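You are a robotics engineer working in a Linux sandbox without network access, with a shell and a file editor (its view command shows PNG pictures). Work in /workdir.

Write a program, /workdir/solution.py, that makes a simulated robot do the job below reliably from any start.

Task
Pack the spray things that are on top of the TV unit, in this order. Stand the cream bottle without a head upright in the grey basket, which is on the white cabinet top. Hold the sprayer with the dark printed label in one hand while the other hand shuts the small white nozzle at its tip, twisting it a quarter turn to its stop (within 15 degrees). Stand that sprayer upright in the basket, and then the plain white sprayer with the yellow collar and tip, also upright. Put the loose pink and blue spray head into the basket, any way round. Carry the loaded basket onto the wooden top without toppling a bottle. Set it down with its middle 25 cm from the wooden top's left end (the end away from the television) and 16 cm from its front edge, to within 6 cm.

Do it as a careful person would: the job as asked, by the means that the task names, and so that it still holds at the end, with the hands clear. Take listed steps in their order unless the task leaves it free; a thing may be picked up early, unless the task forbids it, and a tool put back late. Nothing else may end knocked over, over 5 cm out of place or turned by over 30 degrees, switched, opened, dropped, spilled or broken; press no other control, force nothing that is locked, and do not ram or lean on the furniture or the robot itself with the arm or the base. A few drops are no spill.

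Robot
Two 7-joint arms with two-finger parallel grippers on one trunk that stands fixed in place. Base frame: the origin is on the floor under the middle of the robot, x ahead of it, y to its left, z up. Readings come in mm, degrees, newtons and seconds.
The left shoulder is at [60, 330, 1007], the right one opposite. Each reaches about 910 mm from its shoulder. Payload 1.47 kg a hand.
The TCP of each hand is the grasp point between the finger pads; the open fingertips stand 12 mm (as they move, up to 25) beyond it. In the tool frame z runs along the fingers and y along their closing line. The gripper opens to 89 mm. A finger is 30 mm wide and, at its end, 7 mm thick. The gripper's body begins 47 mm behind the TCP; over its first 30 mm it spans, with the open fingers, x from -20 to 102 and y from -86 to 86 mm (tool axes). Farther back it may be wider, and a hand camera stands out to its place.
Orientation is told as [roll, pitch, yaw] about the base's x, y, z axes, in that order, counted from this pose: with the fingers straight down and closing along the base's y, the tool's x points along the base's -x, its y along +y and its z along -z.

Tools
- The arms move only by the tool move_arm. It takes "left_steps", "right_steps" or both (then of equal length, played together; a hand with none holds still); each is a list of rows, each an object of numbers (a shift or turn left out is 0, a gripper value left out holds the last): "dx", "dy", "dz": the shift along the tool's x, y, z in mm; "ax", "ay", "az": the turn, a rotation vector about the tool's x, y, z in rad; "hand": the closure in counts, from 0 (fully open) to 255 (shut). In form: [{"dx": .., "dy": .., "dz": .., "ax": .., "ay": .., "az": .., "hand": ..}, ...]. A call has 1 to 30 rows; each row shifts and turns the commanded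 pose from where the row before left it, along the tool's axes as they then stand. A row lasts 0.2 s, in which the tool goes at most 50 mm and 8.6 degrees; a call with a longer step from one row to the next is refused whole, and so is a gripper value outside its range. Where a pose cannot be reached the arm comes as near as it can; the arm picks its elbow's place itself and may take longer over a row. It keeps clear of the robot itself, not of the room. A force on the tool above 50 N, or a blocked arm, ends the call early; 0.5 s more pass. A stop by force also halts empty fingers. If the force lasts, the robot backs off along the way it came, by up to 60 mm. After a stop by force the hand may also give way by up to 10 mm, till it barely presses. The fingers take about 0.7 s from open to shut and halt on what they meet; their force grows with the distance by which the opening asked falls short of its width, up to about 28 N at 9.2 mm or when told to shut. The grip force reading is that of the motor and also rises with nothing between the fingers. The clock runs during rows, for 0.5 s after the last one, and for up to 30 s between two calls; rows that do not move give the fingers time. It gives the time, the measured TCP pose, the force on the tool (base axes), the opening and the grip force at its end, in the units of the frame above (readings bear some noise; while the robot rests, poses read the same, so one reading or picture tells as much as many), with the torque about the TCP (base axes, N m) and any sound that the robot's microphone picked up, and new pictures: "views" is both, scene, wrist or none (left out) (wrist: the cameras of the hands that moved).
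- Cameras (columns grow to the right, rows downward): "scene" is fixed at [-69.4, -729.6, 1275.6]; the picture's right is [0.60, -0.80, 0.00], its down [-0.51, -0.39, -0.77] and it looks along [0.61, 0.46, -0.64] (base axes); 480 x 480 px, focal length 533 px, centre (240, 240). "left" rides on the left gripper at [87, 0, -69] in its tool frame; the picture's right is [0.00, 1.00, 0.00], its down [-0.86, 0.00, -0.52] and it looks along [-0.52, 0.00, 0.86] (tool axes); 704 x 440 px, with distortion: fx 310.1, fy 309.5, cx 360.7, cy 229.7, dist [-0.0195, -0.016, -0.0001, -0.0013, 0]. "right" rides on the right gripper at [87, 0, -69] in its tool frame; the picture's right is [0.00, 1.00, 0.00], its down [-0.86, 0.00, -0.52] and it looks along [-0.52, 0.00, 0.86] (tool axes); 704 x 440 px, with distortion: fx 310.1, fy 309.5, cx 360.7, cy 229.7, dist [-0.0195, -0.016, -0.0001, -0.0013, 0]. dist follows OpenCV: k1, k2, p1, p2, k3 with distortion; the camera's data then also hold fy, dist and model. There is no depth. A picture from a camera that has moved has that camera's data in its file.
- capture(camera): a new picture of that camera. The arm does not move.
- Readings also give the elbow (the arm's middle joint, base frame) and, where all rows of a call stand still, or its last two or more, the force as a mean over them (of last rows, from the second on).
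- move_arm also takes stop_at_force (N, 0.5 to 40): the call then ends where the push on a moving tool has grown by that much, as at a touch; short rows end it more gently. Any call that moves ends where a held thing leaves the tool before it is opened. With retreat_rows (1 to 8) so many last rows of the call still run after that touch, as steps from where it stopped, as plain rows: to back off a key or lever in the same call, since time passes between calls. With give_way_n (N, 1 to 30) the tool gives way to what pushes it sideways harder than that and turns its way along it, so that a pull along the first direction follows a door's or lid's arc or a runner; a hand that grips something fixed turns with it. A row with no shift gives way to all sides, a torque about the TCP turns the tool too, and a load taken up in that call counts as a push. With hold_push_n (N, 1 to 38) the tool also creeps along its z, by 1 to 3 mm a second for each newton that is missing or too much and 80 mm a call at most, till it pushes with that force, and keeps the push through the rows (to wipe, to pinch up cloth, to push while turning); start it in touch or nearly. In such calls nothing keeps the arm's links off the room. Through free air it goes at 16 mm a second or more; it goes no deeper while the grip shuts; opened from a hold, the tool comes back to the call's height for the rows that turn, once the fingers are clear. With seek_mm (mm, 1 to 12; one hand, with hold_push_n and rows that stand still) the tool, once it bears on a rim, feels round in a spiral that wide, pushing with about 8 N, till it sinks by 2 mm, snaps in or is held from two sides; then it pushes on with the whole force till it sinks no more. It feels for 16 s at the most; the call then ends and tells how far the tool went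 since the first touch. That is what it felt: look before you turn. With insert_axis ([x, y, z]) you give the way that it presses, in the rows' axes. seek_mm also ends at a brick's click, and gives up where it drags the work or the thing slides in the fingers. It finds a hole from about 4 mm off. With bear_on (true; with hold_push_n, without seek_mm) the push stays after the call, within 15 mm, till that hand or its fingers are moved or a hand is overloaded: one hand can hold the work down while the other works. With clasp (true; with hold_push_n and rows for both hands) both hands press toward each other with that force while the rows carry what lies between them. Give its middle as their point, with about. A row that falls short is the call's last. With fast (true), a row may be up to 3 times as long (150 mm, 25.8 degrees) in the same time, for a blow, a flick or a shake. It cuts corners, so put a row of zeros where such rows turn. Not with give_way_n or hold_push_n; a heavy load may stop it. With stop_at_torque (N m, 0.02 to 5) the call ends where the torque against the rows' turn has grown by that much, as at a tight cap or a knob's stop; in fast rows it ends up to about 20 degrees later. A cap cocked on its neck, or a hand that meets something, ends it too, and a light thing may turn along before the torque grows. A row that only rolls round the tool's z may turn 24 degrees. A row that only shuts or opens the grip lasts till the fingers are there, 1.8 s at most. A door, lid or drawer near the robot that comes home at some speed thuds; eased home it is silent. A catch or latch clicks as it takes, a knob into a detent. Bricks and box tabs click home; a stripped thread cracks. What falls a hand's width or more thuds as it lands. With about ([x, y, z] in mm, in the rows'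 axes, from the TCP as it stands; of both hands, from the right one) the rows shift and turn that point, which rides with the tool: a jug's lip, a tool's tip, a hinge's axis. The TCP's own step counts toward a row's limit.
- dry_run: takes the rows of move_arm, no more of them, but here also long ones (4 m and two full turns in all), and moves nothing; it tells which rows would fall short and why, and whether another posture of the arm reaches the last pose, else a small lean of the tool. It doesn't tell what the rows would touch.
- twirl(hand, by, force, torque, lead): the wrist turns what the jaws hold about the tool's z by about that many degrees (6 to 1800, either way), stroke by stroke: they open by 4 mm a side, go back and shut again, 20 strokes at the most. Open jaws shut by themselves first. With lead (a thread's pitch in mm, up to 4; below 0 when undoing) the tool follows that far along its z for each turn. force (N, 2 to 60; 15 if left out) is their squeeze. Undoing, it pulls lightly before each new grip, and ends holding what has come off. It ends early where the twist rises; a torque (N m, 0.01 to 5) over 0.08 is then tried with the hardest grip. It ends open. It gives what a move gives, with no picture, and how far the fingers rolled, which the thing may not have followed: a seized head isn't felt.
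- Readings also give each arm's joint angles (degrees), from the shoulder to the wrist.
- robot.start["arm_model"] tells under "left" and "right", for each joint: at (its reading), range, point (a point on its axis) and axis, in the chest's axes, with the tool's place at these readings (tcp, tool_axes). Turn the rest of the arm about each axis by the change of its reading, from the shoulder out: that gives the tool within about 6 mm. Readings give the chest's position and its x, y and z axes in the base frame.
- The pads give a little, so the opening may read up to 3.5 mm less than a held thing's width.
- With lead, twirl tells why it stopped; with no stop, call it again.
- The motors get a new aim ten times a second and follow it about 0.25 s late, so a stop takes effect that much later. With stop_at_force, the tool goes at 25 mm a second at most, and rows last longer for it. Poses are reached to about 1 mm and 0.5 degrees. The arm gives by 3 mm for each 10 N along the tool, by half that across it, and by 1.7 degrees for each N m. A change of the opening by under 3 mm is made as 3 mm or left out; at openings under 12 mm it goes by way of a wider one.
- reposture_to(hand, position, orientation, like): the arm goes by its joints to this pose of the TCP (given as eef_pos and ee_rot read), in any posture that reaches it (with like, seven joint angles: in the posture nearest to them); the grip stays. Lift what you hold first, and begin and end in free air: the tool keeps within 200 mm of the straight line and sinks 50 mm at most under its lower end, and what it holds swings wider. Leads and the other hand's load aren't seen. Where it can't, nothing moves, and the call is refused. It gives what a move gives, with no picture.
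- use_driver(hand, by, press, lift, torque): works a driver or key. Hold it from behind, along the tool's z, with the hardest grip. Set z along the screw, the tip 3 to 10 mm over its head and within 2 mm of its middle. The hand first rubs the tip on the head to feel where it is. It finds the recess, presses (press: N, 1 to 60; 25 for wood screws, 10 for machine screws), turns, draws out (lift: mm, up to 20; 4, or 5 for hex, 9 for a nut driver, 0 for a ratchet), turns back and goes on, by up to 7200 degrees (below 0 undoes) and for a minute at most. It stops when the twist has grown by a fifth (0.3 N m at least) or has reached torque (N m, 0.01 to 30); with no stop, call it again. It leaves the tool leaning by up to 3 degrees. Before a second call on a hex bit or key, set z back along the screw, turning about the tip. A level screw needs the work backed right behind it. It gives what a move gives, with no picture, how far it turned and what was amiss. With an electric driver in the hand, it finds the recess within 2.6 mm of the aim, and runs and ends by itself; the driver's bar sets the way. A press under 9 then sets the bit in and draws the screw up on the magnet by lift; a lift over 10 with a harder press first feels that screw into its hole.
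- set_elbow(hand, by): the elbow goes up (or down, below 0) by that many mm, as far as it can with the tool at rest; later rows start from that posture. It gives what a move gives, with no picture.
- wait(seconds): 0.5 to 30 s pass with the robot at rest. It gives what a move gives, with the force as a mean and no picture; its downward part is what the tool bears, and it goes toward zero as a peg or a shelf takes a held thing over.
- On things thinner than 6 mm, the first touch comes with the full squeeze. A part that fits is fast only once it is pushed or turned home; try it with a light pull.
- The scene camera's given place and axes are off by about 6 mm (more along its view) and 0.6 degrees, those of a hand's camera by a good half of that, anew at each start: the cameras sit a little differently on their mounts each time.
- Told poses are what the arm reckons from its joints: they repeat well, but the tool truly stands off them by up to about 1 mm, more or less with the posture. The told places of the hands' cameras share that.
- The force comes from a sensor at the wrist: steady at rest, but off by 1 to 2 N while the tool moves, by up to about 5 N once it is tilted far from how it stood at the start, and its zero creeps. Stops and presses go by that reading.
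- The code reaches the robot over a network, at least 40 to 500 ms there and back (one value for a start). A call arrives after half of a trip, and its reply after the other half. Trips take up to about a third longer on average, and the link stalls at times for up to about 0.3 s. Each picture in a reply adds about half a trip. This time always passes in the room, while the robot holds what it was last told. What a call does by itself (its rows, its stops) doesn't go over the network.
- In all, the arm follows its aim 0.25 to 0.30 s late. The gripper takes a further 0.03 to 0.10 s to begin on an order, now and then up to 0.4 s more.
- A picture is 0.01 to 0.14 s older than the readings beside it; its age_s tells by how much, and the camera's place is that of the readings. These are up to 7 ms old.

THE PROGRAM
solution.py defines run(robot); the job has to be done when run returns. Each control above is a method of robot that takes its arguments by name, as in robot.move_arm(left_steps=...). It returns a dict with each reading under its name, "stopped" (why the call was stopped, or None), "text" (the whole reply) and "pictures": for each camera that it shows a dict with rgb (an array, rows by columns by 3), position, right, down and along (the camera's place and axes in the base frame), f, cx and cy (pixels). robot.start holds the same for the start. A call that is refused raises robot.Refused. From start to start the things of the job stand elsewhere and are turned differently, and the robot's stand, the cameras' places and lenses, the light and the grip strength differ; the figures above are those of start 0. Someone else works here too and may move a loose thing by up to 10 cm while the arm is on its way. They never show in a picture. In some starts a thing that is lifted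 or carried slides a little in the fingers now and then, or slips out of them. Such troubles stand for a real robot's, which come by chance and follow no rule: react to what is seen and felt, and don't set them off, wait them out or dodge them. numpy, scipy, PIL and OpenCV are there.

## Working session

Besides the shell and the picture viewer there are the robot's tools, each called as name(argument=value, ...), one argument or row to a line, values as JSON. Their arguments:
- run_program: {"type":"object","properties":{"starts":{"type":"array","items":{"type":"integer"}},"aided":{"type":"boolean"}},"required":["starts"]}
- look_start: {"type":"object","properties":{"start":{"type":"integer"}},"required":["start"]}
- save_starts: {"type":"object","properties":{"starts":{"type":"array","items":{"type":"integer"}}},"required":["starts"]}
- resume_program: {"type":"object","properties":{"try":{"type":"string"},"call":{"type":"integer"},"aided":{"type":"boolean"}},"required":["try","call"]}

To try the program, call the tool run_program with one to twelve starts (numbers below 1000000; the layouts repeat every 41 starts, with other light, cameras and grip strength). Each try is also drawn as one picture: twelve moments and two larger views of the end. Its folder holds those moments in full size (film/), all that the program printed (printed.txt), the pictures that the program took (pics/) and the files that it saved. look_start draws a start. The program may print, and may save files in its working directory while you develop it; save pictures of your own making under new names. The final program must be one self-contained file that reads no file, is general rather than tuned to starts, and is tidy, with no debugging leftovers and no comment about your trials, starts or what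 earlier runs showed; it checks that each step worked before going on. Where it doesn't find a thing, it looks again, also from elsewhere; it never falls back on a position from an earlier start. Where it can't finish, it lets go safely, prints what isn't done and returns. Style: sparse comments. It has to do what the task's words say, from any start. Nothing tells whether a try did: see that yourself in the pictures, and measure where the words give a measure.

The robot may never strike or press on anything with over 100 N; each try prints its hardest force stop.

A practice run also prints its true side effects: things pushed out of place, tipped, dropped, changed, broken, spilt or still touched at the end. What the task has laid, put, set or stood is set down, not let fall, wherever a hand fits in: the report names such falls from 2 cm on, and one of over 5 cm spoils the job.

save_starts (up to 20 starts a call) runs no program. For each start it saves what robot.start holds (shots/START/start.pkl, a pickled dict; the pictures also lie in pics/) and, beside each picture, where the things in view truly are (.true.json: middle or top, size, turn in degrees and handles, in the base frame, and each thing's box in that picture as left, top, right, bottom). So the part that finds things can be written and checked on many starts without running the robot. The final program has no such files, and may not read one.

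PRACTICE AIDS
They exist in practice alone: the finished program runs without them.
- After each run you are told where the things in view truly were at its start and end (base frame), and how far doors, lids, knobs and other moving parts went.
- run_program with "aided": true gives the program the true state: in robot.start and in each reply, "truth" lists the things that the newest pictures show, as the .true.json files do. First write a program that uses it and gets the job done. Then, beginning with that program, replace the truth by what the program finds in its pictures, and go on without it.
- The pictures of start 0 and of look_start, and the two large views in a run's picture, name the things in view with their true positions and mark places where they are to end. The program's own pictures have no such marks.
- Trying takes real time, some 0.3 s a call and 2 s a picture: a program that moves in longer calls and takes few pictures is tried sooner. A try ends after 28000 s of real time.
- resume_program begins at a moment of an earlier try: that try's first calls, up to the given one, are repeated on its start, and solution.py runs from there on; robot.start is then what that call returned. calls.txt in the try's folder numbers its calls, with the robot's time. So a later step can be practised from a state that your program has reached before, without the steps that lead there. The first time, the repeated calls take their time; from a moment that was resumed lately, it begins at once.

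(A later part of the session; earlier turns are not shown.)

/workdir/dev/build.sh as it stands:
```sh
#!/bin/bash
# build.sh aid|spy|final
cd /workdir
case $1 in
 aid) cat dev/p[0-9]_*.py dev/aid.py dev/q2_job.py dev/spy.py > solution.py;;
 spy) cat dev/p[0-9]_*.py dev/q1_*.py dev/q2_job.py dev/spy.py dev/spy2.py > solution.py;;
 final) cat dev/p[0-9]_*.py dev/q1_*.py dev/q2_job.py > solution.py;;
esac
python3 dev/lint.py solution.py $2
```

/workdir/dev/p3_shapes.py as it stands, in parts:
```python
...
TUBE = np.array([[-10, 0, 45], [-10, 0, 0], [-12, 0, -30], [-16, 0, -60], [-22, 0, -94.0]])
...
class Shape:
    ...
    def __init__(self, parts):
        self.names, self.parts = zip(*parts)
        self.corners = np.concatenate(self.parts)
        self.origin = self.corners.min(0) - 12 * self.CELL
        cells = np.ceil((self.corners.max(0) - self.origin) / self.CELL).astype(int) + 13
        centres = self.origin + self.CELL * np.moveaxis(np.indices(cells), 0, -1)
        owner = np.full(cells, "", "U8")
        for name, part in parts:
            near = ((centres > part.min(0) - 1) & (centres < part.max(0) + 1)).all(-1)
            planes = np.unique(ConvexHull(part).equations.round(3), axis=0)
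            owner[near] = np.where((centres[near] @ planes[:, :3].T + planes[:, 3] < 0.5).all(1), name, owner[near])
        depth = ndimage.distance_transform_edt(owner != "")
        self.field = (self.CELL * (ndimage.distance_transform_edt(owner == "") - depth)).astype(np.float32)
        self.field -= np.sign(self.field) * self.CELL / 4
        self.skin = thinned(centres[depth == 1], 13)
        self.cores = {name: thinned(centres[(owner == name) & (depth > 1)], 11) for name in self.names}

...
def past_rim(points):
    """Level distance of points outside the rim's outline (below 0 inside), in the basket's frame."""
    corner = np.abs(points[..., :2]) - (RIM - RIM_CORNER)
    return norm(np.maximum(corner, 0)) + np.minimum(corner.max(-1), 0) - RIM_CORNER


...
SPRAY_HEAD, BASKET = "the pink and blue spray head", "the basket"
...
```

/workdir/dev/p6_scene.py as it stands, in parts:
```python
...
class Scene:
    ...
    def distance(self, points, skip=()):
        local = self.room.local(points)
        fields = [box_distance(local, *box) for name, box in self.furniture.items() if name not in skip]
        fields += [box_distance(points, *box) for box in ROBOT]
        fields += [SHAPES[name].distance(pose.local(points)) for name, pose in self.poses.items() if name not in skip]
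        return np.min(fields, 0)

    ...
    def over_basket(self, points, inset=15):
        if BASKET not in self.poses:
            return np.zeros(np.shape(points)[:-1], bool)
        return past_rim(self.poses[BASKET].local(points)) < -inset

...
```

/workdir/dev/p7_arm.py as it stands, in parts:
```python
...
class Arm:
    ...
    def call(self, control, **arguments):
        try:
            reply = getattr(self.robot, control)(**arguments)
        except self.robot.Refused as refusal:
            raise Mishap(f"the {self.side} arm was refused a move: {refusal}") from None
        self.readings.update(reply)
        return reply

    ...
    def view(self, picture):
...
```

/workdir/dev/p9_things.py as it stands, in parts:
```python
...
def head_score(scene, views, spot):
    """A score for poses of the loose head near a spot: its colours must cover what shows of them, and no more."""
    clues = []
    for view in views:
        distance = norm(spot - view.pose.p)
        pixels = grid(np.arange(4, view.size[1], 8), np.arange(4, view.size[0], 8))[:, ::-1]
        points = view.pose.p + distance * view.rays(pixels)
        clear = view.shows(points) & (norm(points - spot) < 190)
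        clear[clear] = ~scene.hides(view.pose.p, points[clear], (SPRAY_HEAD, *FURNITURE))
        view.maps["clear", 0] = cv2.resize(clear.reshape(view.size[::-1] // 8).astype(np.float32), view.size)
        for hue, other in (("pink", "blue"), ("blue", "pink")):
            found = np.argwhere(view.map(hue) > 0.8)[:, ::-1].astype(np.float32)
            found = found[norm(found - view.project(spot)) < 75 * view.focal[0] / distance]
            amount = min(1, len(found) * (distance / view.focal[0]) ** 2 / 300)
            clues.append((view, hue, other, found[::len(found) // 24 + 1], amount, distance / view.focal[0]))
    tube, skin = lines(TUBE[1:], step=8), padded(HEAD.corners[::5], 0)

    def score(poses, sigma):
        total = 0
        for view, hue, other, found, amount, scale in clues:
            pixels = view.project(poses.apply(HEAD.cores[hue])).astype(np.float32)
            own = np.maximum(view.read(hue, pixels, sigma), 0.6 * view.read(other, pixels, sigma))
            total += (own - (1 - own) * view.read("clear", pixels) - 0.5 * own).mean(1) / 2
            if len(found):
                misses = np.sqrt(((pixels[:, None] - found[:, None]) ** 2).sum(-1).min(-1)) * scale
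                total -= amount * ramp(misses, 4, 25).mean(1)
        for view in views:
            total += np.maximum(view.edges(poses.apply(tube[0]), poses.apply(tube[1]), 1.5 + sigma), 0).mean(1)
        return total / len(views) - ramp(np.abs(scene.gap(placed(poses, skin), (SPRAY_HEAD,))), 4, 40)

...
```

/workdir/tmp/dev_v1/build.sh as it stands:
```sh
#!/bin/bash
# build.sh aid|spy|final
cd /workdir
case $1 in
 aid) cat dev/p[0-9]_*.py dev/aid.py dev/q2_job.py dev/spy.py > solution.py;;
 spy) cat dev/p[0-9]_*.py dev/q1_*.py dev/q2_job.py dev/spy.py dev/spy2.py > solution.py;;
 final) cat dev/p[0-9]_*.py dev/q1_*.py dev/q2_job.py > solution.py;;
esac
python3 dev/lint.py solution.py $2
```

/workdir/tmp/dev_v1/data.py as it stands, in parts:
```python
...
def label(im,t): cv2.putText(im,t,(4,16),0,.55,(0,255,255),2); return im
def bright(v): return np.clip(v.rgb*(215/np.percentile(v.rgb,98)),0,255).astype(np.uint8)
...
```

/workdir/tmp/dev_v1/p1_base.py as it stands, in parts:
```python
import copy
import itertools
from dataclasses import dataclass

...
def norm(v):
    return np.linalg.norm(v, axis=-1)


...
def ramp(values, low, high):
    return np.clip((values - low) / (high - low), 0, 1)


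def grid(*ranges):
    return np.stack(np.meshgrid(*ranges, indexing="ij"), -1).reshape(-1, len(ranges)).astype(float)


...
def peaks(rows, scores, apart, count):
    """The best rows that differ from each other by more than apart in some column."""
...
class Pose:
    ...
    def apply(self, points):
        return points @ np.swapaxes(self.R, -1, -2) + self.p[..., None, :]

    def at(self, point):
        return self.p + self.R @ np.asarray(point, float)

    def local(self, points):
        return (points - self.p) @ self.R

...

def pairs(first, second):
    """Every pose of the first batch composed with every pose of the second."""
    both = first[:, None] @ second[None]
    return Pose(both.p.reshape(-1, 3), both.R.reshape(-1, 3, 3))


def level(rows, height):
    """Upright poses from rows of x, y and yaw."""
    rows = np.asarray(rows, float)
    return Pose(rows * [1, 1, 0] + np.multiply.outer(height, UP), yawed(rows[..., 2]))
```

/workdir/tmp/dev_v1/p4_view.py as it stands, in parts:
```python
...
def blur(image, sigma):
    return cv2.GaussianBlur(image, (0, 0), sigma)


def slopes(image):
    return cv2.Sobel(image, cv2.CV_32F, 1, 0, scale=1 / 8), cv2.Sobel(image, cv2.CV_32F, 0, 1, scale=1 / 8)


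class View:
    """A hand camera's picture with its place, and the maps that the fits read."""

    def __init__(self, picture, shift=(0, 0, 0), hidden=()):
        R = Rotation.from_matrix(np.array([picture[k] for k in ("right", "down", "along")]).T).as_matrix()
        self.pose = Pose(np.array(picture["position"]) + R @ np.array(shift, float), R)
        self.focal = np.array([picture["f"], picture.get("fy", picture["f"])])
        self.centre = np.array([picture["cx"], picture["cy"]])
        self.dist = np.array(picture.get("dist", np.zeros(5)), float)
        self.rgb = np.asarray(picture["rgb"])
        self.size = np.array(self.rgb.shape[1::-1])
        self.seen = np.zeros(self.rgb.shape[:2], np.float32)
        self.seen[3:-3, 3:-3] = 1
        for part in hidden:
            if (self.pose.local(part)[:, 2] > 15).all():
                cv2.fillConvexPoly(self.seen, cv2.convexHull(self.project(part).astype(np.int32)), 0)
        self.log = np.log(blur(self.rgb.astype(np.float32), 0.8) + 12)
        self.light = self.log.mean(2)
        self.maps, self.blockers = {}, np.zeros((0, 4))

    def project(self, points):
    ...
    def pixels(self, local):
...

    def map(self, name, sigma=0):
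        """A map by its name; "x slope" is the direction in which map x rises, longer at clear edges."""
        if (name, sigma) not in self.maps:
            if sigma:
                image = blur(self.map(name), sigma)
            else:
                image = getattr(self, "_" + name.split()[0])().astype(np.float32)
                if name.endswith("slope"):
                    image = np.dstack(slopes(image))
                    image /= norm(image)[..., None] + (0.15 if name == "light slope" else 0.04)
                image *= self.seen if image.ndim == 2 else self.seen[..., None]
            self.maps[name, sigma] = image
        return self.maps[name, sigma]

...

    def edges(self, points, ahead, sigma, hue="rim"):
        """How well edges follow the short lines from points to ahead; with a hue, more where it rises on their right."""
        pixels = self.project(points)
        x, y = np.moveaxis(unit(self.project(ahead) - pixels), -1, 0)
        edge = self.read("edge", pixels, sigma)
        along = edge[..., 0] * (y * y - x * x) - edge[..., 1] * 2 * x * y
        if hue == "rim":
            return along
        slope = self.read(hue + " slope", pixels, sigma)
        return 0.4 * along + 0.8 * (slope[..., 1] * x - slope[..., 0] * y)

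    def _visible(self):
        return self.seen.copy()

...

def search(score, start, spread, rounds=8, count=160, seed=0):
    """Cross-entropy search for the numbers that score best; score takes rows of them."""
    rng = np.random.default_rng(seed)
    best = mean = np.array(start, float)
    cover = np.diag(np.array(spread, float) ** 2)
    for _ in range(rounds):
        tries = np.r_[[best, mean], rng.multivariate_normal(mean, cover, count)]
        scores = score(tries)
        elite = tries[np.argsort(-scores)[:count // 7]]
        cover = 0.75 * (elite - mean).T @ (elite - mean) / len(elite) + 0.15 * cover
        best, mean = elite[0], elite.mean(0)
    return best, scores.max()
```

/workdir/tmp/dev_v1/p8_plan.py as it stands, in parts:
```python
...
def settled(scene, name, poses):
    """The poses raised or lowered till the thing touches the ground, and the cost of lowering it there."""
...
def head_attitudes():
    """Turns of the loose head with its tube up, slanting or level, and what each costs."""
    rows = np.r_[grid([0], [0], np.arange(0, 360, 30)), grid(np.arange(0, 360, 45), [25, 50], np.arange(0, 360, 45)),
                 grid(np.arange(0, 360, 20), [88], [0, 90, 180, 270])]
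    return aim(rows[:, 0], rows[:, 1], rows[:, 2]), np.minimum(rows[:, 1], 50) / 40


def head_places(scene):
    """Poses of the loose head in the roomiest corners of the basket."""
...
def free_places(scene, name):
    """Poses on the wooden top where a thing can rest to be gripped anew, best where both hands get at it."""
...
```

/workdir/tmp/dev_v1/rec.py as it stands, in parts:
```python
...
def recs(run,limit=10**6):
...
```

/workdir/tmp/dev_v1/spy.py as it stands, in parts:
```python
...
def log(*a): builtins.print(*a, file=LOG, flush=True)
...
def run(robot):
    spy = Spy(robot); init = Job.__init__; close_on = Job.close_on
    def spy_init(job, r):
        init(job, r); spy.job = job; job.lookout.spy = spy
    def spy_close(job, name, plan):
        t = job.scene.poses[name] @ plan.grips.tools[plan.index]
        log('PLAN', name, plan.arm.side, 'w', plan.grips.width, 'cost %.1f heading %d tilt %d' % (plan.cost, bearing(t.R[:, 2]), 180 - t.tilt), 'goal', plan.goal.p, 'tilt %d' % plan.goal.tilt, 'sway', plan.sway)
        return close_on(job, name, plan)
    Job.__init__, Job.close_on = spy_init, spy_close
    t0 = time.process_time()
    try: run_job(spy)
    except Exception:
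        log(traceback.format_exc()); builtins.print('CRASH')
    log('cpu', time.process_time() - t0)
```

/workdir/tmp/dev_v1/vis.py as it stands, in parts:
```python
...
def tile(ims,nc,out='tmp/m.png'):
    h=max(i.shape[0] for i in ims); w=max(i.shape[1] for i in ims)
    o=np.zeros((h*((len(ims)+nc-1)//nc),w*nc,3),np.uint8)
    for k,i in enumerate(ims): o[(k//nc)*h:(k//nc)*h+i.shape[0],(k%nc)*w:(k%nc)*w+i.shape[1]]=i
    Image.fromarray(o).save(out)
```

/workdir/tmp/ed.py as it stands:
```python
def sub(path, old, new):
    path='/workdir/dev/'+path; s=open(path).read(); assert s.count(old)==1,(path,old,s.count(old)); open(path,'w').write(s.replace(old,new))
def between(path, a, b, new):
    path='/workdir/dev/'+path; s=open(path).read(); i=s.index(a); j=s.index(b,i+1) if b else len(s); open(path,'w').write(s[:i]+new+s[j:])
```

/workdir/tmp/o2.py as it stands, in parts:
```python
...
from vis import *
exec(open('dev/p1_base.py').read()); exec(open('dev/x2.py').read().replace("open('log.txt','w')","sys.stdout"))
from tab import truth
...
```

```bash
cd /workdir && python3 - <<'EOF'
exec(open('/workdir/tmp/ed.py').read())
sub('p1_base.py','import copy\n','import copy\nimport functools\n')
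between('p1_base.py','def pairs(','def level(','')
sub('p3_shapes.py','''            owner[near] = np.where((centres[near] @ planes[:, :3].T + planes[:, 3] < 0.5).all(1), name, owner[near])
''','''            points = centres[near]
            inside = np.all([points @ plane[:3] + plane[3] < 0.5 for plane in planes], 0)
            owner[near] = np.where(inside, name, owner[near])
''')
sub('p4_view.py','''class View:
''','''def sample(image, pixels):
    flat = np.clip(pixels.reshape(-1, 2), -9, 2000).astype(np.float32)
    rows = np.resize(flat, (len(flat) // 1000 + 1, 1000, 2))
    values = cv2.remap(image, rows, None, cv2.INTER_LINEAR).reshape((-1,) + image.shape[2:])
    return values[:len(flat)].reshape(pixels.shape[:-1] + image.shape[2:])


class View:
''')
sub('p4_view.py','''np.zeros(self.rgb.shape[:2], np.float32)''','''np.zeros(self.rgb.shape[:2], np.uint8)''')
sub('p4_view.py','''        self.log = np.log(blur(self.rgb.astype(np.float32), 0.8) + 12)
        self.light = self.log.mean(2)
        self.maps, self.blockers = {}, np.zeros((0, 4))
''','''        self.blockers = np.zeros((0, 4))
''')
between('p4_view.py','    def map(','    def edges(','''    @functools.lru_cache(maxsize=48)
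    def map(self, name, sigma):
        """A blurred map by its name; "x slope" is the direction in which map x rises, longer at clear edges."""
        if sigma:
            return blur(self.map(name, 0), sigma)
        image = getattr(self, "_" + name.split()[0])().astype(np.float32)
        if name.endswith("slope"):
            image = np.dstack(slopes(image))
            image /= norm(image)[..., None] + (0.15 if name == "light slope" else 0.04)
        return image * (self.seen if image.ndim == 2 else self.seen[..., None])

    def read(self, name, pixels, sigma=0):
        return sample(self.map(name, sigma), pixels)

''')
between('p4_view.py','    def _visible(','def search(','''    def _colours(self):
        return cv2.split(cv2.log(blur(self.rgb.astype(np.float32), 0.8) + 12))

    def _visible(self):
        return self.seen

    def _light(self):
        return above_median(sum(self._colours()) / 3)

    def _warm(self):
        red, _, blue = self._colours()
        return red - blue

    def _texture(self):
        dx, dy = slopes(self._light())
        xx, xy, yy = blur(dx * dx, 3), blur(dx * dy, 3), blur(dy * dy, 3)
        weaker = np.sqrt(np.maximum((xx + yy) / 2 - np.hypot((xx - yy) / 2, xy), 0))
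        return ramp(above_median(weaker), 0.002, 0.025)

    def _edge(self):
        red, green, blue = self._colours()
        changes = slopes((red + green + blue) / 3), slopes(0.6 * blur(green - blue, 0.8))
        a, b = sum(dx * dx - dy * dy for dx, dy in changes), sum(2 * dx * dy for dx, dy in changes)
        strength = np.sqrt(np.hypot(a, b) + 1e-9)
        return np.dstack([a, b]) / (strength * (strength + 0.04))[..., None]

    def _pale(self):
        return self._colours()[2]

    def _red(self):
        return self._colours()[0]

    def _yellow(self):
        red, green, blue = self._colours()
        return ramp(green - blue - 2 * np.maximum(red - green, 0), 0.3, 1.0)

    def _pink(self):
        red, green, blue = self._colours()
        return ramp(np.minimum(red - green, blue - green + 0.1), 0.06, 0.26) * ramp(red, 3.7, 4.1)

    def _blue(self):
        red, green, blue = self._colours()
        return ramp(blue - red, 0.33, 0.65) * ramp(green - red, 0.05, 0.2)


''')
sub('p4_view.py','return self._colours()[2]','return above_median(self._colours()[2])')
sub('p4_view.py','return self._colours()[0]','return above_median(self._colours()[0])')
sub('p4_view.py','def slopes(image):','def above_median(image):\n    return image - np.median(image[::4, ::4])\n\n\ndef slopes(image):')
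sub('p9_things.py','''        view.maps["clear", 0] = cv2.resize(clear.reshape(view.size[::-1] // 8).astype(np.float32), view.size)
''','''        clear = cv2.resize(clear.reshape(view.size[::-1] // 8).astype(np.float32), view.size)
''')
sub('p9_things.py','view.map(hue) > 0.8','view.map(hue, 0) > 0.8')
sub('p9_things.py','clues.append((view, hue, other, found','clues.append((view, clear, hue, other, found')
sub('p9_things.py','for view, hue, other, found, amount, scale in clues','for view, clear, hue, other, found, amount, scale in clues')
sub('p9_things.py','view.read("clear", pixels)','sample(clear, pixels)')
sub('spy.py',"log('cpu', time.process_time() - t0)","log('cpu', time.process_time() - t0, 'MB', __import__('resource').getrusage(0).ru_maxrss // 1024)")
EOF
dev/build.sh spy; time python3 tmp/mem.py; cat dev/fake.py | head -80
```

```text
import peak 150 MB now 125
grips peak 220 MB now 122
views 16 peak 220 MB now 166
room peak 232 MB now 232
basket peak 261 MB now 262
bodies peak 261 MB now 262
the cream bottle peak 261 MB now 262
the plain sprayer peak 261 MB now 262
the labelled sprayer peak 261 MB now 262
pink peak 261 MB now 262
head peak 263 MB now 263
follow peak 264 MB now 264
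# offline kinematic stand-in for the robot, with true places instead of vision
exec(open('/workdir/dev/off.py').read())
def true_poses(T):
    P={}
    for n,k in ((CREAM,'spray bottle'),(LABELLED,'garden sprayer'),(PLAIN,'triggerless sprayer')):
        if k in T: P[n]=Pose(np.array(T[k]['centre'])-[0,0,77],yawed(90))
    P[BASKET]=Pose([*T['basket']['centre'][:2],420],yawed(T['basket']['yaw']))
    return P
def head_truth(T):
    h=T['pink and blue spray head']; n=T.get('pink and blue spray head nozzle'); t=T.get('pink and blue spray head trigger')
    if n and t:
        X=unit(n['axis']); Y=unit(t['axis']); Y=unit(Y-X*(X@Y)); return Pose(h['centre'],np.c_[X,Y,np.cross(X,Y)])
class Fake:
    class Refused(Exception): pass
    def __init__(s,i):
        s.start=start(i); s.s=dict(s.start); s.t=0; s.legs=0; s.worst=99; s.roll=0
    def bind(s,job): s.job=job; s.A={a.side:a for a in job.arms}
    def setq(s,h,q):
        P=s.A[h].kinematics.forward(q[None])[0][0]
        s.s[h+'_joint angles']=q; s.s[h+'_eef_pos']=P.p; s.s[h+'_ee_rot']=Rotation.from_matrix(P.R@DOWNWARD).as_euler('xyz',True)
    def reply(s,stopped=None): s.s['stopped']=stopped; return dict(s.s)
    def reposture_to(s,hand,position,orientation,like):
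        g=Pose([position],[Rotation.from_euler('xyz',orientation,True).as_matrix()@DOWNWARD])
        q,ok=s.A[hand].kinematics.solve(g,[like]); assert ok[0]; s.setq(hand,q[0]); s.legs+=1; s.t+=3; return s.reply()
    def wait(s,seconds): s.t+=seconds; return s.reply()
    def capture(s,camera): return s.reply()
    def move_arm(s,stop_at_force=None,**k):
        (key,rows),=k.items(); h=key.split('_')[0]; a=s.A[h]; P=a.pose; q=a.read('joint angles'); s.t+=.7+.2*len(rows)
        if 'hand' in rows[0]:
            w=OPEN*(1-rows[0]['hand']/255); s.roll=0; s.s[h+'_moment']=np.zeros(3)
            s.s[h+'_opening']=w or (14.5 if a.other.load else s.width); return s.reply()
        for r in rows:
            P=P@Pose([r['dx'],r['dy'],r['dz']],Rotation.from_rotvec([r['ax'],r['ay'],r['az']]).as_matrix())
            q=a.kinematics.solve(stack([P]),[q])[0][0]; s.setq(h,q)
            if a.other.load and a.opening==14.5:
                s.roll+=np.degrees(r['az']); s.s[h+'_moment']=-P.R[:,2]*2*(0.035+0.007*max(0,s.roll-92))
            if stop_at_force and a.load:
                held=P@a.load.hold; low=held.apply(SHAPES[a.load.name].corners)[:,2].min()
                if low<(a.scene.surface if a.load.name==BASKET else a.scene.ground)(held.p)+1: return s.reply('force')
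        return s.reply()
class Lookout:
    def __init__(s,scene,arms): s.scene,s.arms=scene,arms
    def survey(s):
        s.scene.room=Pose(np.array(s.T['wooden tv unit top']['top'])*[1,1,0]+[-160,281,0],np.eye(3))
        for a,t in zip(s.arms,([170,130,440],[140,-230,480])):
            c,tool,q=a.viewpoint(s.scene.room.at(t),430); a.travel(tool,q)
        for n,p in s.P.items(): s.scene.put(n,p)
        del s.scene.furniture['unseen']; return True
    def find(s,n): s.scene.unsure.discard(n)
    def confirm(s,n,v): pass
    def check_hold(s,a,v): pass
    def review(s): pass
Arm.look=lambda s:None
exec(compile(open('dev/q2_job.py').read(),'dev/q2_job.py','exec'))
GR=all_grips(); all_grips=lambda:GR
def why(scene,sph,skip=()):
    pts,r=sph[...,:3],sph[...,3]; L=scene.room.local(pts); d={n:box_distance(L,*b)-r for n,b in scene.furniture.items()}
    d['robot']=np.min([box_distance(pts,*b) for b in ROBOT],0)-r
    d.update({n:SHAPES[n].distance(p.local(pts))-r for n,p in scene.poses.items()})
    return {n[-12:]:(int(v.min()),int(v.reshape(-1,v.shape[-1]).min(0).argmin())) for n,v in d.items() if v.min()<22 and n not in skip}
def play(i,P=None,verbose=False):
    r=Fake(i); job=Job(r); r.bind(job); T=truth(i); job.lookout.T=T
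    if P is None:
        P=true_poses(T); H=pickle.load(open('tmp/heads.pkl','rb'))[i]; P[SPRAY_HEAD]=Pose(*H)
    job.lookout.P=P; notes=[]; t0=time.time()
    close=job.close_on
    def close_on(name,plan):
        r.width=plan.grips.width; t=job.scene.poses[name]@plan.grips.tools[plan.index]
        (name not in BOTTLES or plan.cost>2.5 or plan.arm.side=='left') and notes.append('%s %s w%d c%.1f h%d t%d'%(name.split()[1][:3],plan.arm.side[0],r.width,plan.cost,bearing(t.R[:,2]),180-t.tilt)); return close(name,plan)
    job.close_on=close_on
    if verbose: verbose(job)
    left=job.work(); job.tidy_up()
    print(i,left or 'ok','|'.join(notes),'legs',r.legs,'sim %d cpu %d'%(r.t,time.time()-t0),flush=True); return job
if __name__=='__main__':
    for i in map(int,sys.argv[1:]): play(i)
real	0m23.861s
user	0m24.036s
sys	0m0.592s
```

run_program(
  starts=[3,7,10,11,12],
  aided=true,
)

```text
start 3: the program ran to its end; ended at 257 s after 131 calls; force stops 0; side effects: none; picture: runs/015_start3/film.png
truly, at the start (base frame, mm): spray bottle middle [498.0, -185.0, 519.0], turned 91.0 degrees; grey basket top [536.0, 30.0, 423.0], turned -173.0 degrees; garden sprayer middle [452.0, -370.0, 519.0], turned -90.0 degrees; triggerless white spray head nozzle middle [452.0, -321.0, 645.0], turned to 90.0 degrees (shut 0.0, open 90.0); triggerless sprayer middle [452.0, -540.0, 519.0], turned -90.0 degrees; pink and blue spray head middle [665.0, -85.0, 513.0], turned 4.0 degrees; basket middle [536.0, 30.0, 473.0], turned -173.0 degrees; wooden tv unit top top [560.0, -390.0, 442.0], turned -90.0 degrees; triggerless white spray head middle [452.0, -366.0, 550.0], turned -90.0 degrees; triggerless yellow-tipped spray head nozzle middle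 [452.0, -491.0, 645.0], turned to 90.0 degrees (shut 0.0, open 90.0); triggerless yellow-tipped spray head middle [452.0, -536.0, 550.0], turned -90.0 degrees; wall lights switch middle [703.0, 1.0, 625.0], turned to 6.0 degrees (shut -6.0, open 6.0); tv light switch middle [703.0, -30.0, 625.0], turned to 6.0 degrees (shut -6.0, open 6.0); ceiling light switch middle [703.0, 32.0, 625.0], turned to 6.0 degrees (shut -6.0, open 6.0)
truly, at the end (base frame, mm): spray bottle middle [522.0, -437.0, 522.0], turned 13.0 degrees; grey basket top [563.0, -362.0, 445.0], turned 91.0 degrees; garden sprayer middle [605.0, -364.0, 522.0], turned 144.0 degrees; triggerless white spray head nozzle middle [645.0, -393.0, 648.0], turned to 0.0 degrees (shut 0.0, open 90.0); triggerless sprayer middle [517.0, -280.0, 522.0], turned -126.0 degrees; pink and blue spray head middle [598.0, -277.0, 538.0], turned -154.0 degrees; basket middle [563.0, -362.0, 495.0], turned 91.0 degrees; wooden tv unit top top [560.0, -390.0, 442.0], turned -90.0 degrees; triggerless yellow-tipped spray head middle [520.0, -277.0, 553.0], turned -126.0 degrees; triggerless yellow-tipped spray head nozzle middle [546.0, -241.0, 648.0], turned to 90.0 degrees (shut 0.0, open 90.0); triggerless white spray head middle [608.0, -366.0, 553.0], turned 144.0 degrees
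truly, parts that move: triggerless white spray head nozzle turns from 0 (shut) to 90 (open) degrees: 90 at the start, -0 to 90 on the way, 0 at the end; triggerless yellow-tipped spray head nozzle turns from 0 (shut) to 90 (open) degrees: 90 at the start, 90 to 90 on the way, 90 at the end; wall lights switch turns from -6 (shut) to 6 (open) degrees: 6 at the start, 6 to 6 on the way, 6 at the end; tv light switch turns from -6 (shut) to 6 (open) degrees: 6 at the start, 6 to 6 on the way, 6 at the end; ceiling light switch turns from -6 (shut) to 6 (open) degrees: 6 at the start, 6 to 6 on the way, 6 at the end; pink and blue spray head trigger turns from 0 (shut) to 20 (open) degrees: -0 at the start, -0 to -0 on the way, -0 at the end; pink and blue spray head nozzle turns from 0 (shut) to 90 (open) degrees: 90 at the start, 90 to 90 on the way, 90 at the end; left white drawer slides from 0 (shut) to 260 (open) mm: 0 at the start, 0 to 0 on the way, 0 at the end
All done.

start 7: the program ran to its end; ended at 265 s after 144 calls; force stops 0; side effects: none; picture: runs/015_start7/film.png
truly, at the start (base frame, mm): spray bottle middle [453.0, -200.0, 519.0], turned -176.0 degrees; grey basket top [567.0, 54.0, 423.0], turned -95.0 degrees; garden sprayer middle [544.0, -370.0, 519.0], turned -90.0 degrees; triggerless white spray head nozzle middle [544.0, -322.0, 645.0], turned to 90.0 degrees (shut 0.0, open 90.0); triggerless sprayer middle [544.0, -540.0, 519.0], turned -90.0 degrees; pink and blue spray head middle [699.0, -193.0, 520.0], turned 45.0 degrees; basket middle [567.0, 54.0, 473.0], turned -95.0 degrees; wooden tv unit top top [560.0, -390.0, 442.0], turned -90.0 degrees; wall lights switch middle [703.0, 1.0, 625.0],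 turned to 6.0 degrees (shut -6.0, open 6.0); ceiling light switch middle [703.0, 32.0, 625.0], turned to 6.0 degrees (shut -6.0, open 6.0); tv light switch middle [703.0, -30.0, 625.0], turned to 6.0 degrees (shut -6.0, open 6.0); triggerless yellow-tipped spray head nozzle middle [544.0, -492.0, 645.0], turned to 90.0 degrees (shut 0.0, open 90.0); triggerless yellow-tipped spray head middle [544.0, -536.0, 550.0], turned -90.0 degrees
truly, at the end (base frame, mm): spray bottle middle [605.0, -356.0, 522.0], turned -125.0 degrees; grey basket top [563.0, -358.0, 445.0], turned -90.0 degrees; garden sprayer middle [524.0, -275.0, 522.0], turned -115.0 degrees; triggerless white spray head nozzle middle [544.0, -231.0, 648.0], turned to 0.0 degrees (shut 0.0, open 90.0); triggerless sprayer middle [520.0, -444.0, 522.0], turned -10.0 degrees; pink and blue spray head middle [587.0, -434.0, 538.0], turned 140.0 degrees; basket middle [563.0, -358.0, 495.0], turned -90.0 degrees; wooden tv unit top top [560.0, -390.0, 442.0], turned -90.0 degrees; triggerless yellow-tipped spray head nozzle middle [472.0, -436.0, 648.0], turned to 90.0 degrees (shut 0.0, open 90.0); triggerless yellow-tipped spray head middle [516.0, -444.0, 553.0], turned -10.0 degrees; triggerless white spray head middle [526.0, -272.0, 553.0], turned -115.0 degrees; pink and blue spray head trigger middle [609.0, -453.0, 488.0], turned to -0.0 degrees (shut 0.0, open 20.0)
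truly, parts that move: triggerless white spray head nozzle turns from 0 (shut) to 90 (open) degrees: 90 at the start, -0 to 90 on the way, 0 at the end; wall lights switch turns from -6 (shut) to 6 (open) degrees: 6 at the start, 6 to 6 on the way, 6 at the end; ceiling light switch turns from -6 (shut) to 6 (open) degrees: 6 at the start, 6 to 6 on the way, 6 at the end; tv light switch turns from -6 (shut) to 6 (open) degrees: 6 at the start, 6 to 6 on the way, 6 at the end; triggerless yellow-tipped spray head nozzle turns from 0 (shut) to 90 (open) degrees: 90 at the start, 90 to 90 on the way, 90 at the end; pink and blue spray head trigger turns from 0 (shut) to 20 (open) degrees: -0 at the start, -0 to -0 on the way, -0 at the end; pink and blue spray head nozzle turns from 0 (shut) to 90 (open) degrees: 90 at the start, 90 to 90 on the way, 90 at the end; left white drawer slides from 0 (shut) to 260 (open) mm: 0 at the start, 0 to 0 on the way, 0 at the end
All done.

start 10: the program ran to its end; ended at 255 s after 137 calls; force stops 0; side effects: none; picture: runs/015_start10/film.png
truly, at the start (base frame, mm): spray bottle middle [600.0, -134.0, 519.0], turned -90.0 degrees; grey basket top [543.0, 122.0, 423.0], turned 89.0 degrees; garden sprayer middle [600.0, -284.0, 519.0], turned -90.0 degrees; triggerless white spray head nozzle middle [600.0, -236.0, 645.0], turned to 90.0 degrees (shut 0.0, open 90.0); triggerless sprayer middle [600.0, -454.0, 519.0], turned -90.0 degrees; pink and blue spray head middle [729.0, 209.0, 451.0], turned -90.0 degrees; basket middle [543.0, 122.0, 473.0], turned 89.0 degrees; wooden tv unit top top [660.0, -340.0, 442.0], turned -90.0 degrees; triggerless yellow-tipped spray head nozzle middle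 [600.0, -406.0, 645.0], turned to 90.0 degrees (shut 0.0, open 90.0); triggerless white spray head middle [600.0, -280.0, 550.0], turned -90.0 degrees; triggerless yellow-tipped spray head middle [600.0, -450.0, 550.0], turned -90.0 degrees; ceiling light switch middle [803.0, 82.0, 625.0], turned to 6.0 degrees (shut -6.0, open 6.0); wall lights switch middle [803.0, 51.0, 625.0], turned to 6.0 degrees (shut -6.0, open 6.0); tv light switch middle [803.0, 20.0, 625.0], turned to 6.0 degrees (shut -6.0, open 6.0); pink and blue spray head nozzle middle [729.0, 131.0, 502.0], turned to 90.0 degrees (shut 0.0, open 90.0)
truly, at the end (base frame, mm): spray bottle middle [701.0, -312.0, 522.0], turned -58.0 degrees; grey basket top [663.0, -313.0, 445.0], turned 90.0 degrees; garden sprayer middle [623.0, -226.0, 522.0], turned -122.0 degrees; triggerless white spray head nozzle middle [648.0, -184.0, 648.0], turned to 0.0 degrees (shut 0.0, open 90.0); triggerless sprayer middle [618.0, -396.0, 522.0], turned -13.0 degrees; pink and blue spray head middle [661.0, -361.0, 476.0], turned -39.0 degrees; basket middle [663.0, -313.0, 495.0], turned 90.0 degrees; triggerless yellow-tipped spray head nozzle middle [571.0, -385.0, 648.0], turned to 90.0 degrees (shut 0.0, open 90.0); triggerless yellow-tipped spray head middle [614.0, -395.0, 553.0], turned -13.0 degrees; triggerless white spray head middle [625.0, -223.0, 553.0], turned -122.0 degrees
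truly, parts that move: triggerless white spray head nozzle turns from 0 (shut) to 90 (open) degrees: 90 at the start, -0 to 90 on the way, 0 at the end; triggerless yellow-tipped spray head nozzle turns from 0 (shut) to 90 (open) degrees: 90 at the start, 90 to 90 on the way, 90 at the end; ceiling light switch turns from -6 (shut) to 6 (open) degrees: 6 at the start, 6 to 6 on the way, 6 at the end; wall lights switch turns from -6 (shut) to 6 (open) degrees: 6 at the start, 6 to 6 on the way, 6 at the end; tv light switch turns from -6 (shut) to 6 (open) degrees: 6 at the start, 6 to 6 on the way, 6 at the end; pink and blue spray head nozzle turns from 0 (shut) to 90 (open) degrees: 90 at the start, 90 to 90 on the way, 90 at the end; pink and blue spray head trigger turns from 0 (shut) to 20 (open) degrees: -0 at the start, -0 to -0 on the way, -0 at the end; right white drawer slides from 0 (shut) to 260 (open) mm: 0 at the start, 0 to 0 on the way, 0 at the end
All done.

start 11: the program ran to its end; ended at 286 s after 140 calls; force stops 0; side effects: none; picture: runs/015_start11/film.png
truly, at the start (base frame, mm): spray bottle middle [593.0, -263.0, 519.0], turned 88.0 degrees; grey basket top [606.0, 125.0, 423.0], turned -6.0 degrees; garden sprayer middle [600.0, -419.0, 519.0], turned -90.0 degrees; triggerless white spray head nozzle middle [600.0, -371.0, 645.0], turned to 90.0 degrees (shut 0.0, open 90.0); triggerless sprayer middle [600.0, -589.0, 519.0], turned -90.0 degrees; pink and blue spray head middle [747.0, -28.0, 513.0], turned -1.0 degrees; basket middle [606.0, 125.0, 473.0], turned -6.0 degrees; wooden tv unit top top [660.0, -340.0, 442.0], turned -90.0 degrees; triggerless white spray head middle [600.0, -415.0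, 550.0], turned -90.0 degrees; triggerless yellow-tipped spray head nozzle middle [600.0, -541.0, 645.0], turned to 90.0 degrees (shut 0.0, open 90.0); tv light switch middle [803.0, 20.0, 625.0], turned to 6.0 degrees (shut -6.0, open 6.0); wall lights switch middle [803.0, 51.0, 625.0], turned to 6.0 degrees (shut -6.0, open 6.0); ceiling light switch middle [803.0, 82.0, 625.0], turned to 6.0 degrees (shut -6.0, open 6.0); triggerless yellow-tipped spray head middle [600.0, -585.0, 550.0], turned -90.0 degrees; pink and blue spray head trigger middle [717.0, -28.0, 463.0], turned to -0.0 degrees (shut 0.0, open 20.0)
truly, at the end (base frame, mm): spray bottle middle [705.0, -306.0, 522.0], turned 38.0 degrees; grey basket top [665.0, -310.0, 445.0], turned -90.0 degrees; garden sprayer middle [619.0, -397.0, 522.0], turned 141.0 degrees; triggerless white spray head nozzle middle [657.0, -428.0, 648.0], turned to 0.0 degrees (shut 0.0, open 90.0); triggerless sprayer middle [622.0, -222.0, 522.0], turned -97.0 degrees; pink and blue spray head middle [755.0, -173.0, 519.0], turned -36.0 degrees; basket middle [665.0, -310.0, 495.0], turned -90.0 degrees; wooden tv unit top top [660.0, -340.0, 442.0], turned -90.0 degrees; triggerless white spray head middle [622.0, -400.0, 553.0], turned 141.0 degrees; triggerless yellow-tipped spray head middle [623.0, -218.0, 553.0], turned -97.0 degrees; triggerless yellow-tipped spray head nozzle middle [629.0, -174.0, 648.0], turned to 90.0 degrees (shut 0.0, open 90.0)
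truly, parts that move: triggerless white spray head nozzle turns from 0 (shut) to 90 (open) degrees: 90 at the start, -0 to 90 on the way, 0 at the end; triggerless yellow-tipped spray head nozzle turns from 0 (shut) to 90 (open) degrees: 90 at the start, 90 to 90 on the way, 90 at the end; tv light switch turns from -6 (shut) to 6 (open) degrees: 6 at the start, 6 to 6 on the way, 6 at the end; wall lights switch turns from -6 (shut) to 6 (open) degrees: 6 at the start, 6 to 6 on the way, 6 at the end; ceiling light switch turns from -6 (shut) to 6 (open) degrees: 6 at the start, 6 to 6 on the way, 6 at the end; pink and blue spray head trigger turns from 0 (shut) to 20 (open) degrees: -0 at the start, -0 to -0 on the way, -0 at the end; pink and blue spray head nozzle turns from 0 (shut) to 90 (open) degrees: 90 at the start, 90 to 90 on the way, 90 at the end; right white drawer slides from 0 (shut) to 260 (open) mm: 0 at the start, 0 to 0 on the way, 0 at the end
All done.

start 12: the program ran to its end; ended at 251 s after 136 calls; force stops 0; side effects: none; picture: runs/015_start12/film.png
truly, at the start (base frame, mm): spray bottle middle [547.0, -157.0, 519.0], turned -5.0 degrees; grey basket top [523.0, 161.0, 423.0], turned -4.0 degrees; garden sprayer middle [550.0, -271.0, 519.0], turned -90.0 degrees; triggerless white spray head nozzle middle [550.0, -223.0, 645.0], turned to 90.0 degrees (shut 0.0, open 90.0); triggerless sprayer middle [550.0, -441.0, 519.0], turned -90.0 degrees; pink and blue spray head middle [698.0, 6.0, 513.0], turned -162.0 degrees; basket middle [523.0, 161.0, 473.0], turned -4.0 degrees; wooden tv unit top top [610.0, -340.0, 442.0], turned -90.0 degrees; ceiling light switch middle [753.0, 82.0, 625.0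], turned to 6.0 degrees (shut -6.0, open 6.0); wall lights switch middle [753.0, 51.0, 625.0], turned to 6.0 degrees (shut -6.0, open 6.0); tv light switch middle [753.0, 20.0, 625.0], turned to 6.0 degrees (shut -6.0, open 6.0); triggerless white spray head middle [550.0, -267.0, 550.0], turned -90.0 degrees; triggerless yellow-tipped spray head nozzle middle [550.0, -393.0, 645.0], turned to 90.0 degrees (shut 0.0, open 90.0); triggerless yellow-tipped spray head middle [550.0, -437.0, 550.0], turned -90.0 degrees; pink and blue spray head trigger middle [727.0, 15.0, 463.0], turned to -0.0 degrees (shut 0.0, open 20.0)
truly, at the end (base frame, mm): spray bottle middle [660.0, -305.0, 522.0], turned -62.0 degrees; grey basket top [616.0, -308.0, 445.0], turned -90.0 degrees; garden sprayer middle [575.0, -390.0, 522.0], turned 153.0 degrees; triggerless white spray head nozzle middle [618.0, -412.0, 648.0], turned to 0.0 degrees (shut 0.0, open 90.0); triggerless sprayer middle [572.0, -225.0, 522.0], turned -101.0 degrees; pink and blue spray head middle [671.0, -383.0, 538.0], turned 63.0 degrees; basket middle [616.0, -308.0, 495.0], turned -90.0 degrees; triggerless white spray head middle [578.0, -391.0, 553.0], turned 153.0 degrees; triggerless yellow-tipped spray head middle [572.0, -221.0, 553.0], turned -101.0 degrees; triggerless yellow-tipped spray head nozzle middle [581.0, -177.0, 648.0], turned to 90.0 degrees (shut 0.0, open 90.0)
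truly, parts that move: triggerless white spray head nozzle turns from 0 (shut) to 90 (open) degrees: 90 at the start, -0 to 90 on the way, 0 at the end; ceiling light switch turns from -6 (shut) to 6 (open) degrees: 6 at the start, 6 to 6 on the way, 6 at the end; wall lights switch turns from -6 (shut) to 6 (open) degrees: 6 at the start, 6 to 6 on the way, 6 at the end; tv light switch turns from -6 (shut) to 6 (open) degrees: 6 at the start, 6 to 6 on the way, 6 at the end; triggerless yellow-tipped spray head nozzle turns from 0 (shut) to 90 (open) degrees: 90 at the start, 90 to 90 on the way, 90 at the end; pink and blue spray head trigger turns from 0 (shut) to 20 (open) degrees: -0 at the start, -0 to -0 on the way, -0 at the end; pink and blue spray head nozzle turns from 0 (shut) to 90 (open) degrees: 90 at the start, 90 to 90 on the way, 90 at the end; left white drawer slides from 0 (shut) to 260 (open) mm: 0 at the start, 0 to 0 on the way, 0 at the end
All done.
```

```bash
cd /workdir && grep -h cpu runs/015_*/log.txt; awk '/PLAN the pink/{p=1} p' runs/015_start11/log.txt | grep -vE "match (crea|labe|plai|bask)" | sed -E 's/  */ /g' | cut -c1-125 | head -42; cat > tmp/r2.py <<'EOF'
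exec(open('/workdir/dev/rec.py').read())
a,b=int(sys.argv[2]),int(sys.argv[3]); R=[r for r in recs(sys.argv[1]) if a<=r.n<=b]
tile([label(cv2.resize(bright(r.view),None,fx=.6,fy=.6,interpolation=cv2.INTER_AREA),'%d %s %s'%(r.n,r.cam[0],r.why[-22:])) for r in R[:int(sys.argv[4]) if len(sys.argv)>4 else 6]],3)
EOF
python3 tmp/r2.py 015_start11 106 140
```

```text
cpu 51.406362826 MB 328
cpu 57.562631866 MB 337
cpu 56.191878449 MB 354
cpu 53.098285083 MB 311
cpu 60.594515575 MB 327
PLAN the pink and blue spray head right w 4.4 cost 3.0 heading 6 tilt 35 goal [500.9 203.5 512.8] tilt 155 sway [ -0. -50. 0.
107 t220 r spy_close/close_on/grip [514.8 90.2 695. ] F [-0.5 0.3 0.2] o 38.0 
108 t222 r spy_close/close_on/travel [715.3 -34.6 692.3] F [-0.5 0.1 -0.2] o 38.0 3.0 
109 look r pick/spy_close/close_on/look
 match pink q0.68 e1.9 t173/4 moved 3
110 t225 r spy_close/close_on/glide [715.9 -34.8 622.8] F [-0.5 -0.1 -0.2] o 38.0 
111 look r pick/spy_close/close_on/look
 match pink q0.73 e1.4 t174/2 moved 1
112 t228 r spy_close/close_on/glide [737.2 -33. 591.5] F [-0.3 0.1 0.2] o 38.0 
113 t230 r spy_close/close_on/glide [758. -30.3 561.1] F [-0.3 0.2 -0.2] o 38.0 
114 t231 r spy_close/close_on/grip [758.1 -30. 561.5] F [-0.3 0.3 0.2] o 4.3 
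115 t234 r pack/pick/glide [758.1 -79.8 796.5] F [-0.2 -0.1 -0.2] o 4.3 
116 t237 r pack/set_down/travel [492.7 222.4 790.2] F [-0.6 -0.2 -0.4] o 4.3 2.0 
117 look r pack/set_down/look
 hold pink q0.65 e1.7 t154/1 change [2.7 0.8]
118 t240 r pack/set_down/glide [490.2 221.8 588.3] F [-0.3 -0.4 -0.3] o 4.3 
119 t244 r pack/set_down/glide [490.3 222.3 558.1] F [-0.4 0.1 0.4] o 4.3 stopped in row 12 (right hand): the force on the to
120 t245 r set_down/withdraw/grip [490.2 222.2 558. ] F [-0.3 -0.2 -0.1] o 38.0 
121 t247 r set_down/withdraw/glide [443.8 200.3 689.9] F [-0.3 -0.2 -0.2] o 38.0 
122 look r pack/find_all/find/look
 match pink q0.73 e17.0 t139/10 moved 10
PLAN the basket right w 3.2 cost 1.2 heading 83 tilt 13 goal [ 661.7 -310. 442. ] tilt 0 sway 0
123 t249 r spy_close/close_on/grip [443.8 200.5 689.8] F [-0.4 -0.3 -0.1] o 30.0 
124 t252 r spy_close/close_on/travel [522.5 94.8 702.6] F [-0.3 -0.2 -0.3] o 30.0 2.0 
125 t254 r spy_close/close_on/travel [601.4 -10.9 696.8] F [-0.2 -0.2 -0.2] o 30.0 0.0 
126 look r move_basket/spy_close/close_on/look
 match pink q0.63 e8.9 t138/4 moved 2
127 t257 r spy_close/close_on/glide [602.1 -4.5 556.9] F [-0.4 -0.4 -0.4] o 30.0 
128 look r move_basket/spy_close/close_on/look
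 match pink q0.61 e4.3 t139/5 moved 7
129 t259 r spy_close/close_on/glide [599.2 5. 521.7] F [0. 0.2 0. ] o 30.0 
130 t262 r spy_close/close_on/glide [598.6 13.6 484.4] F [-0.2 0. 0. ] o 30.0 
131 t263 r spy_close/close_on/grip [598.5 13.3 484. ] F [-0.4 -0.7 0. ] o 3.3 
132 t265 r deliver/move_basket/glide [598.5 12.6 530.5] F [-0.2 -0.1 -3.5] o 3.3 
133 t272 r deliver/move_basket/glide [ 549.3 -315.3 529.4] F [-0.4 -0.4 -3.7] o 3.3 
134 t275 r move_basket/lower/glide [ 549.2 -315.3 505.8] F [-1.1 -1.4 0.4] o 3.3 stopped in row 11 (right hand): the force on
135 t277 r lower/withdraw/grip [ 548.2 -315.1 505.9] F [-0.3 -0.1 -0.2] o 30.0 
136 t280 r lower/withdraw/glide [ 530.8 -316.3 696.9] F [-0.4 -0.3 -0.4] o 30.0 
137 look r deliver/find_all/find/look
138 t283 r review/look_at/travel [ 581.7 -312.6 806.7] F [-0.4 0.4 -0.6] o 30.0 6.0 
139 look r review/look_at/look
 match pink q0.71 e10.3 t138/5 moved 7
```

View /workdir/tmp/m.png

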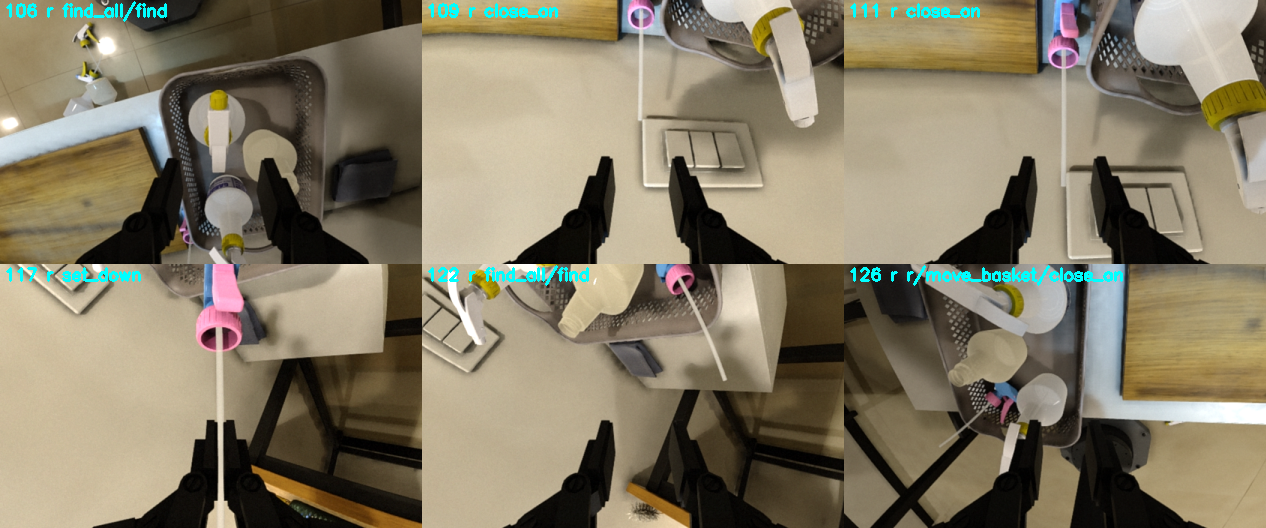

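```bash
cd /workdir && python3 - <<'EOF'
exec(open('/workdir/tmp/ed.py').read())
between('p8_plan.py','def head_places(','def free_places(','''def head_places(scene):
    """Poses of the loose head in the roomiest corners of the basket, best where its tube does not lean outward."""
    basket = scene.poses[BASKET]
    floor = basket.apply(grid(np.arange(-110, 111, 10), np.arange(-70, 71, 10), [30]))
    spots = peaks(floor, scene.distance(floor, (SPRAY_HEAD, "wood", "cabinet")), [35, 35, 1], 4)
    axes, costs = head_attitudes()
    spot, turned = grid(range(len(spots)), range(len(axes))).astype(int).T
    poses = Pose(spots[spot] - axes[turned] @ [5, 0, 60], axes[turned])
    inside = scene.over_basket(poses.p, 30)
    poses, extra = settled(scene, SPRAY_HEAD, poses[inside])
    return poses, costs[turned[inside]] + extra + 4 * ramp(past_rim(basket.local(poses.at(TUBE[-1]))), -35, 15)


''')
EOF
dev/build.sh spy
```

```text
(no output)
```

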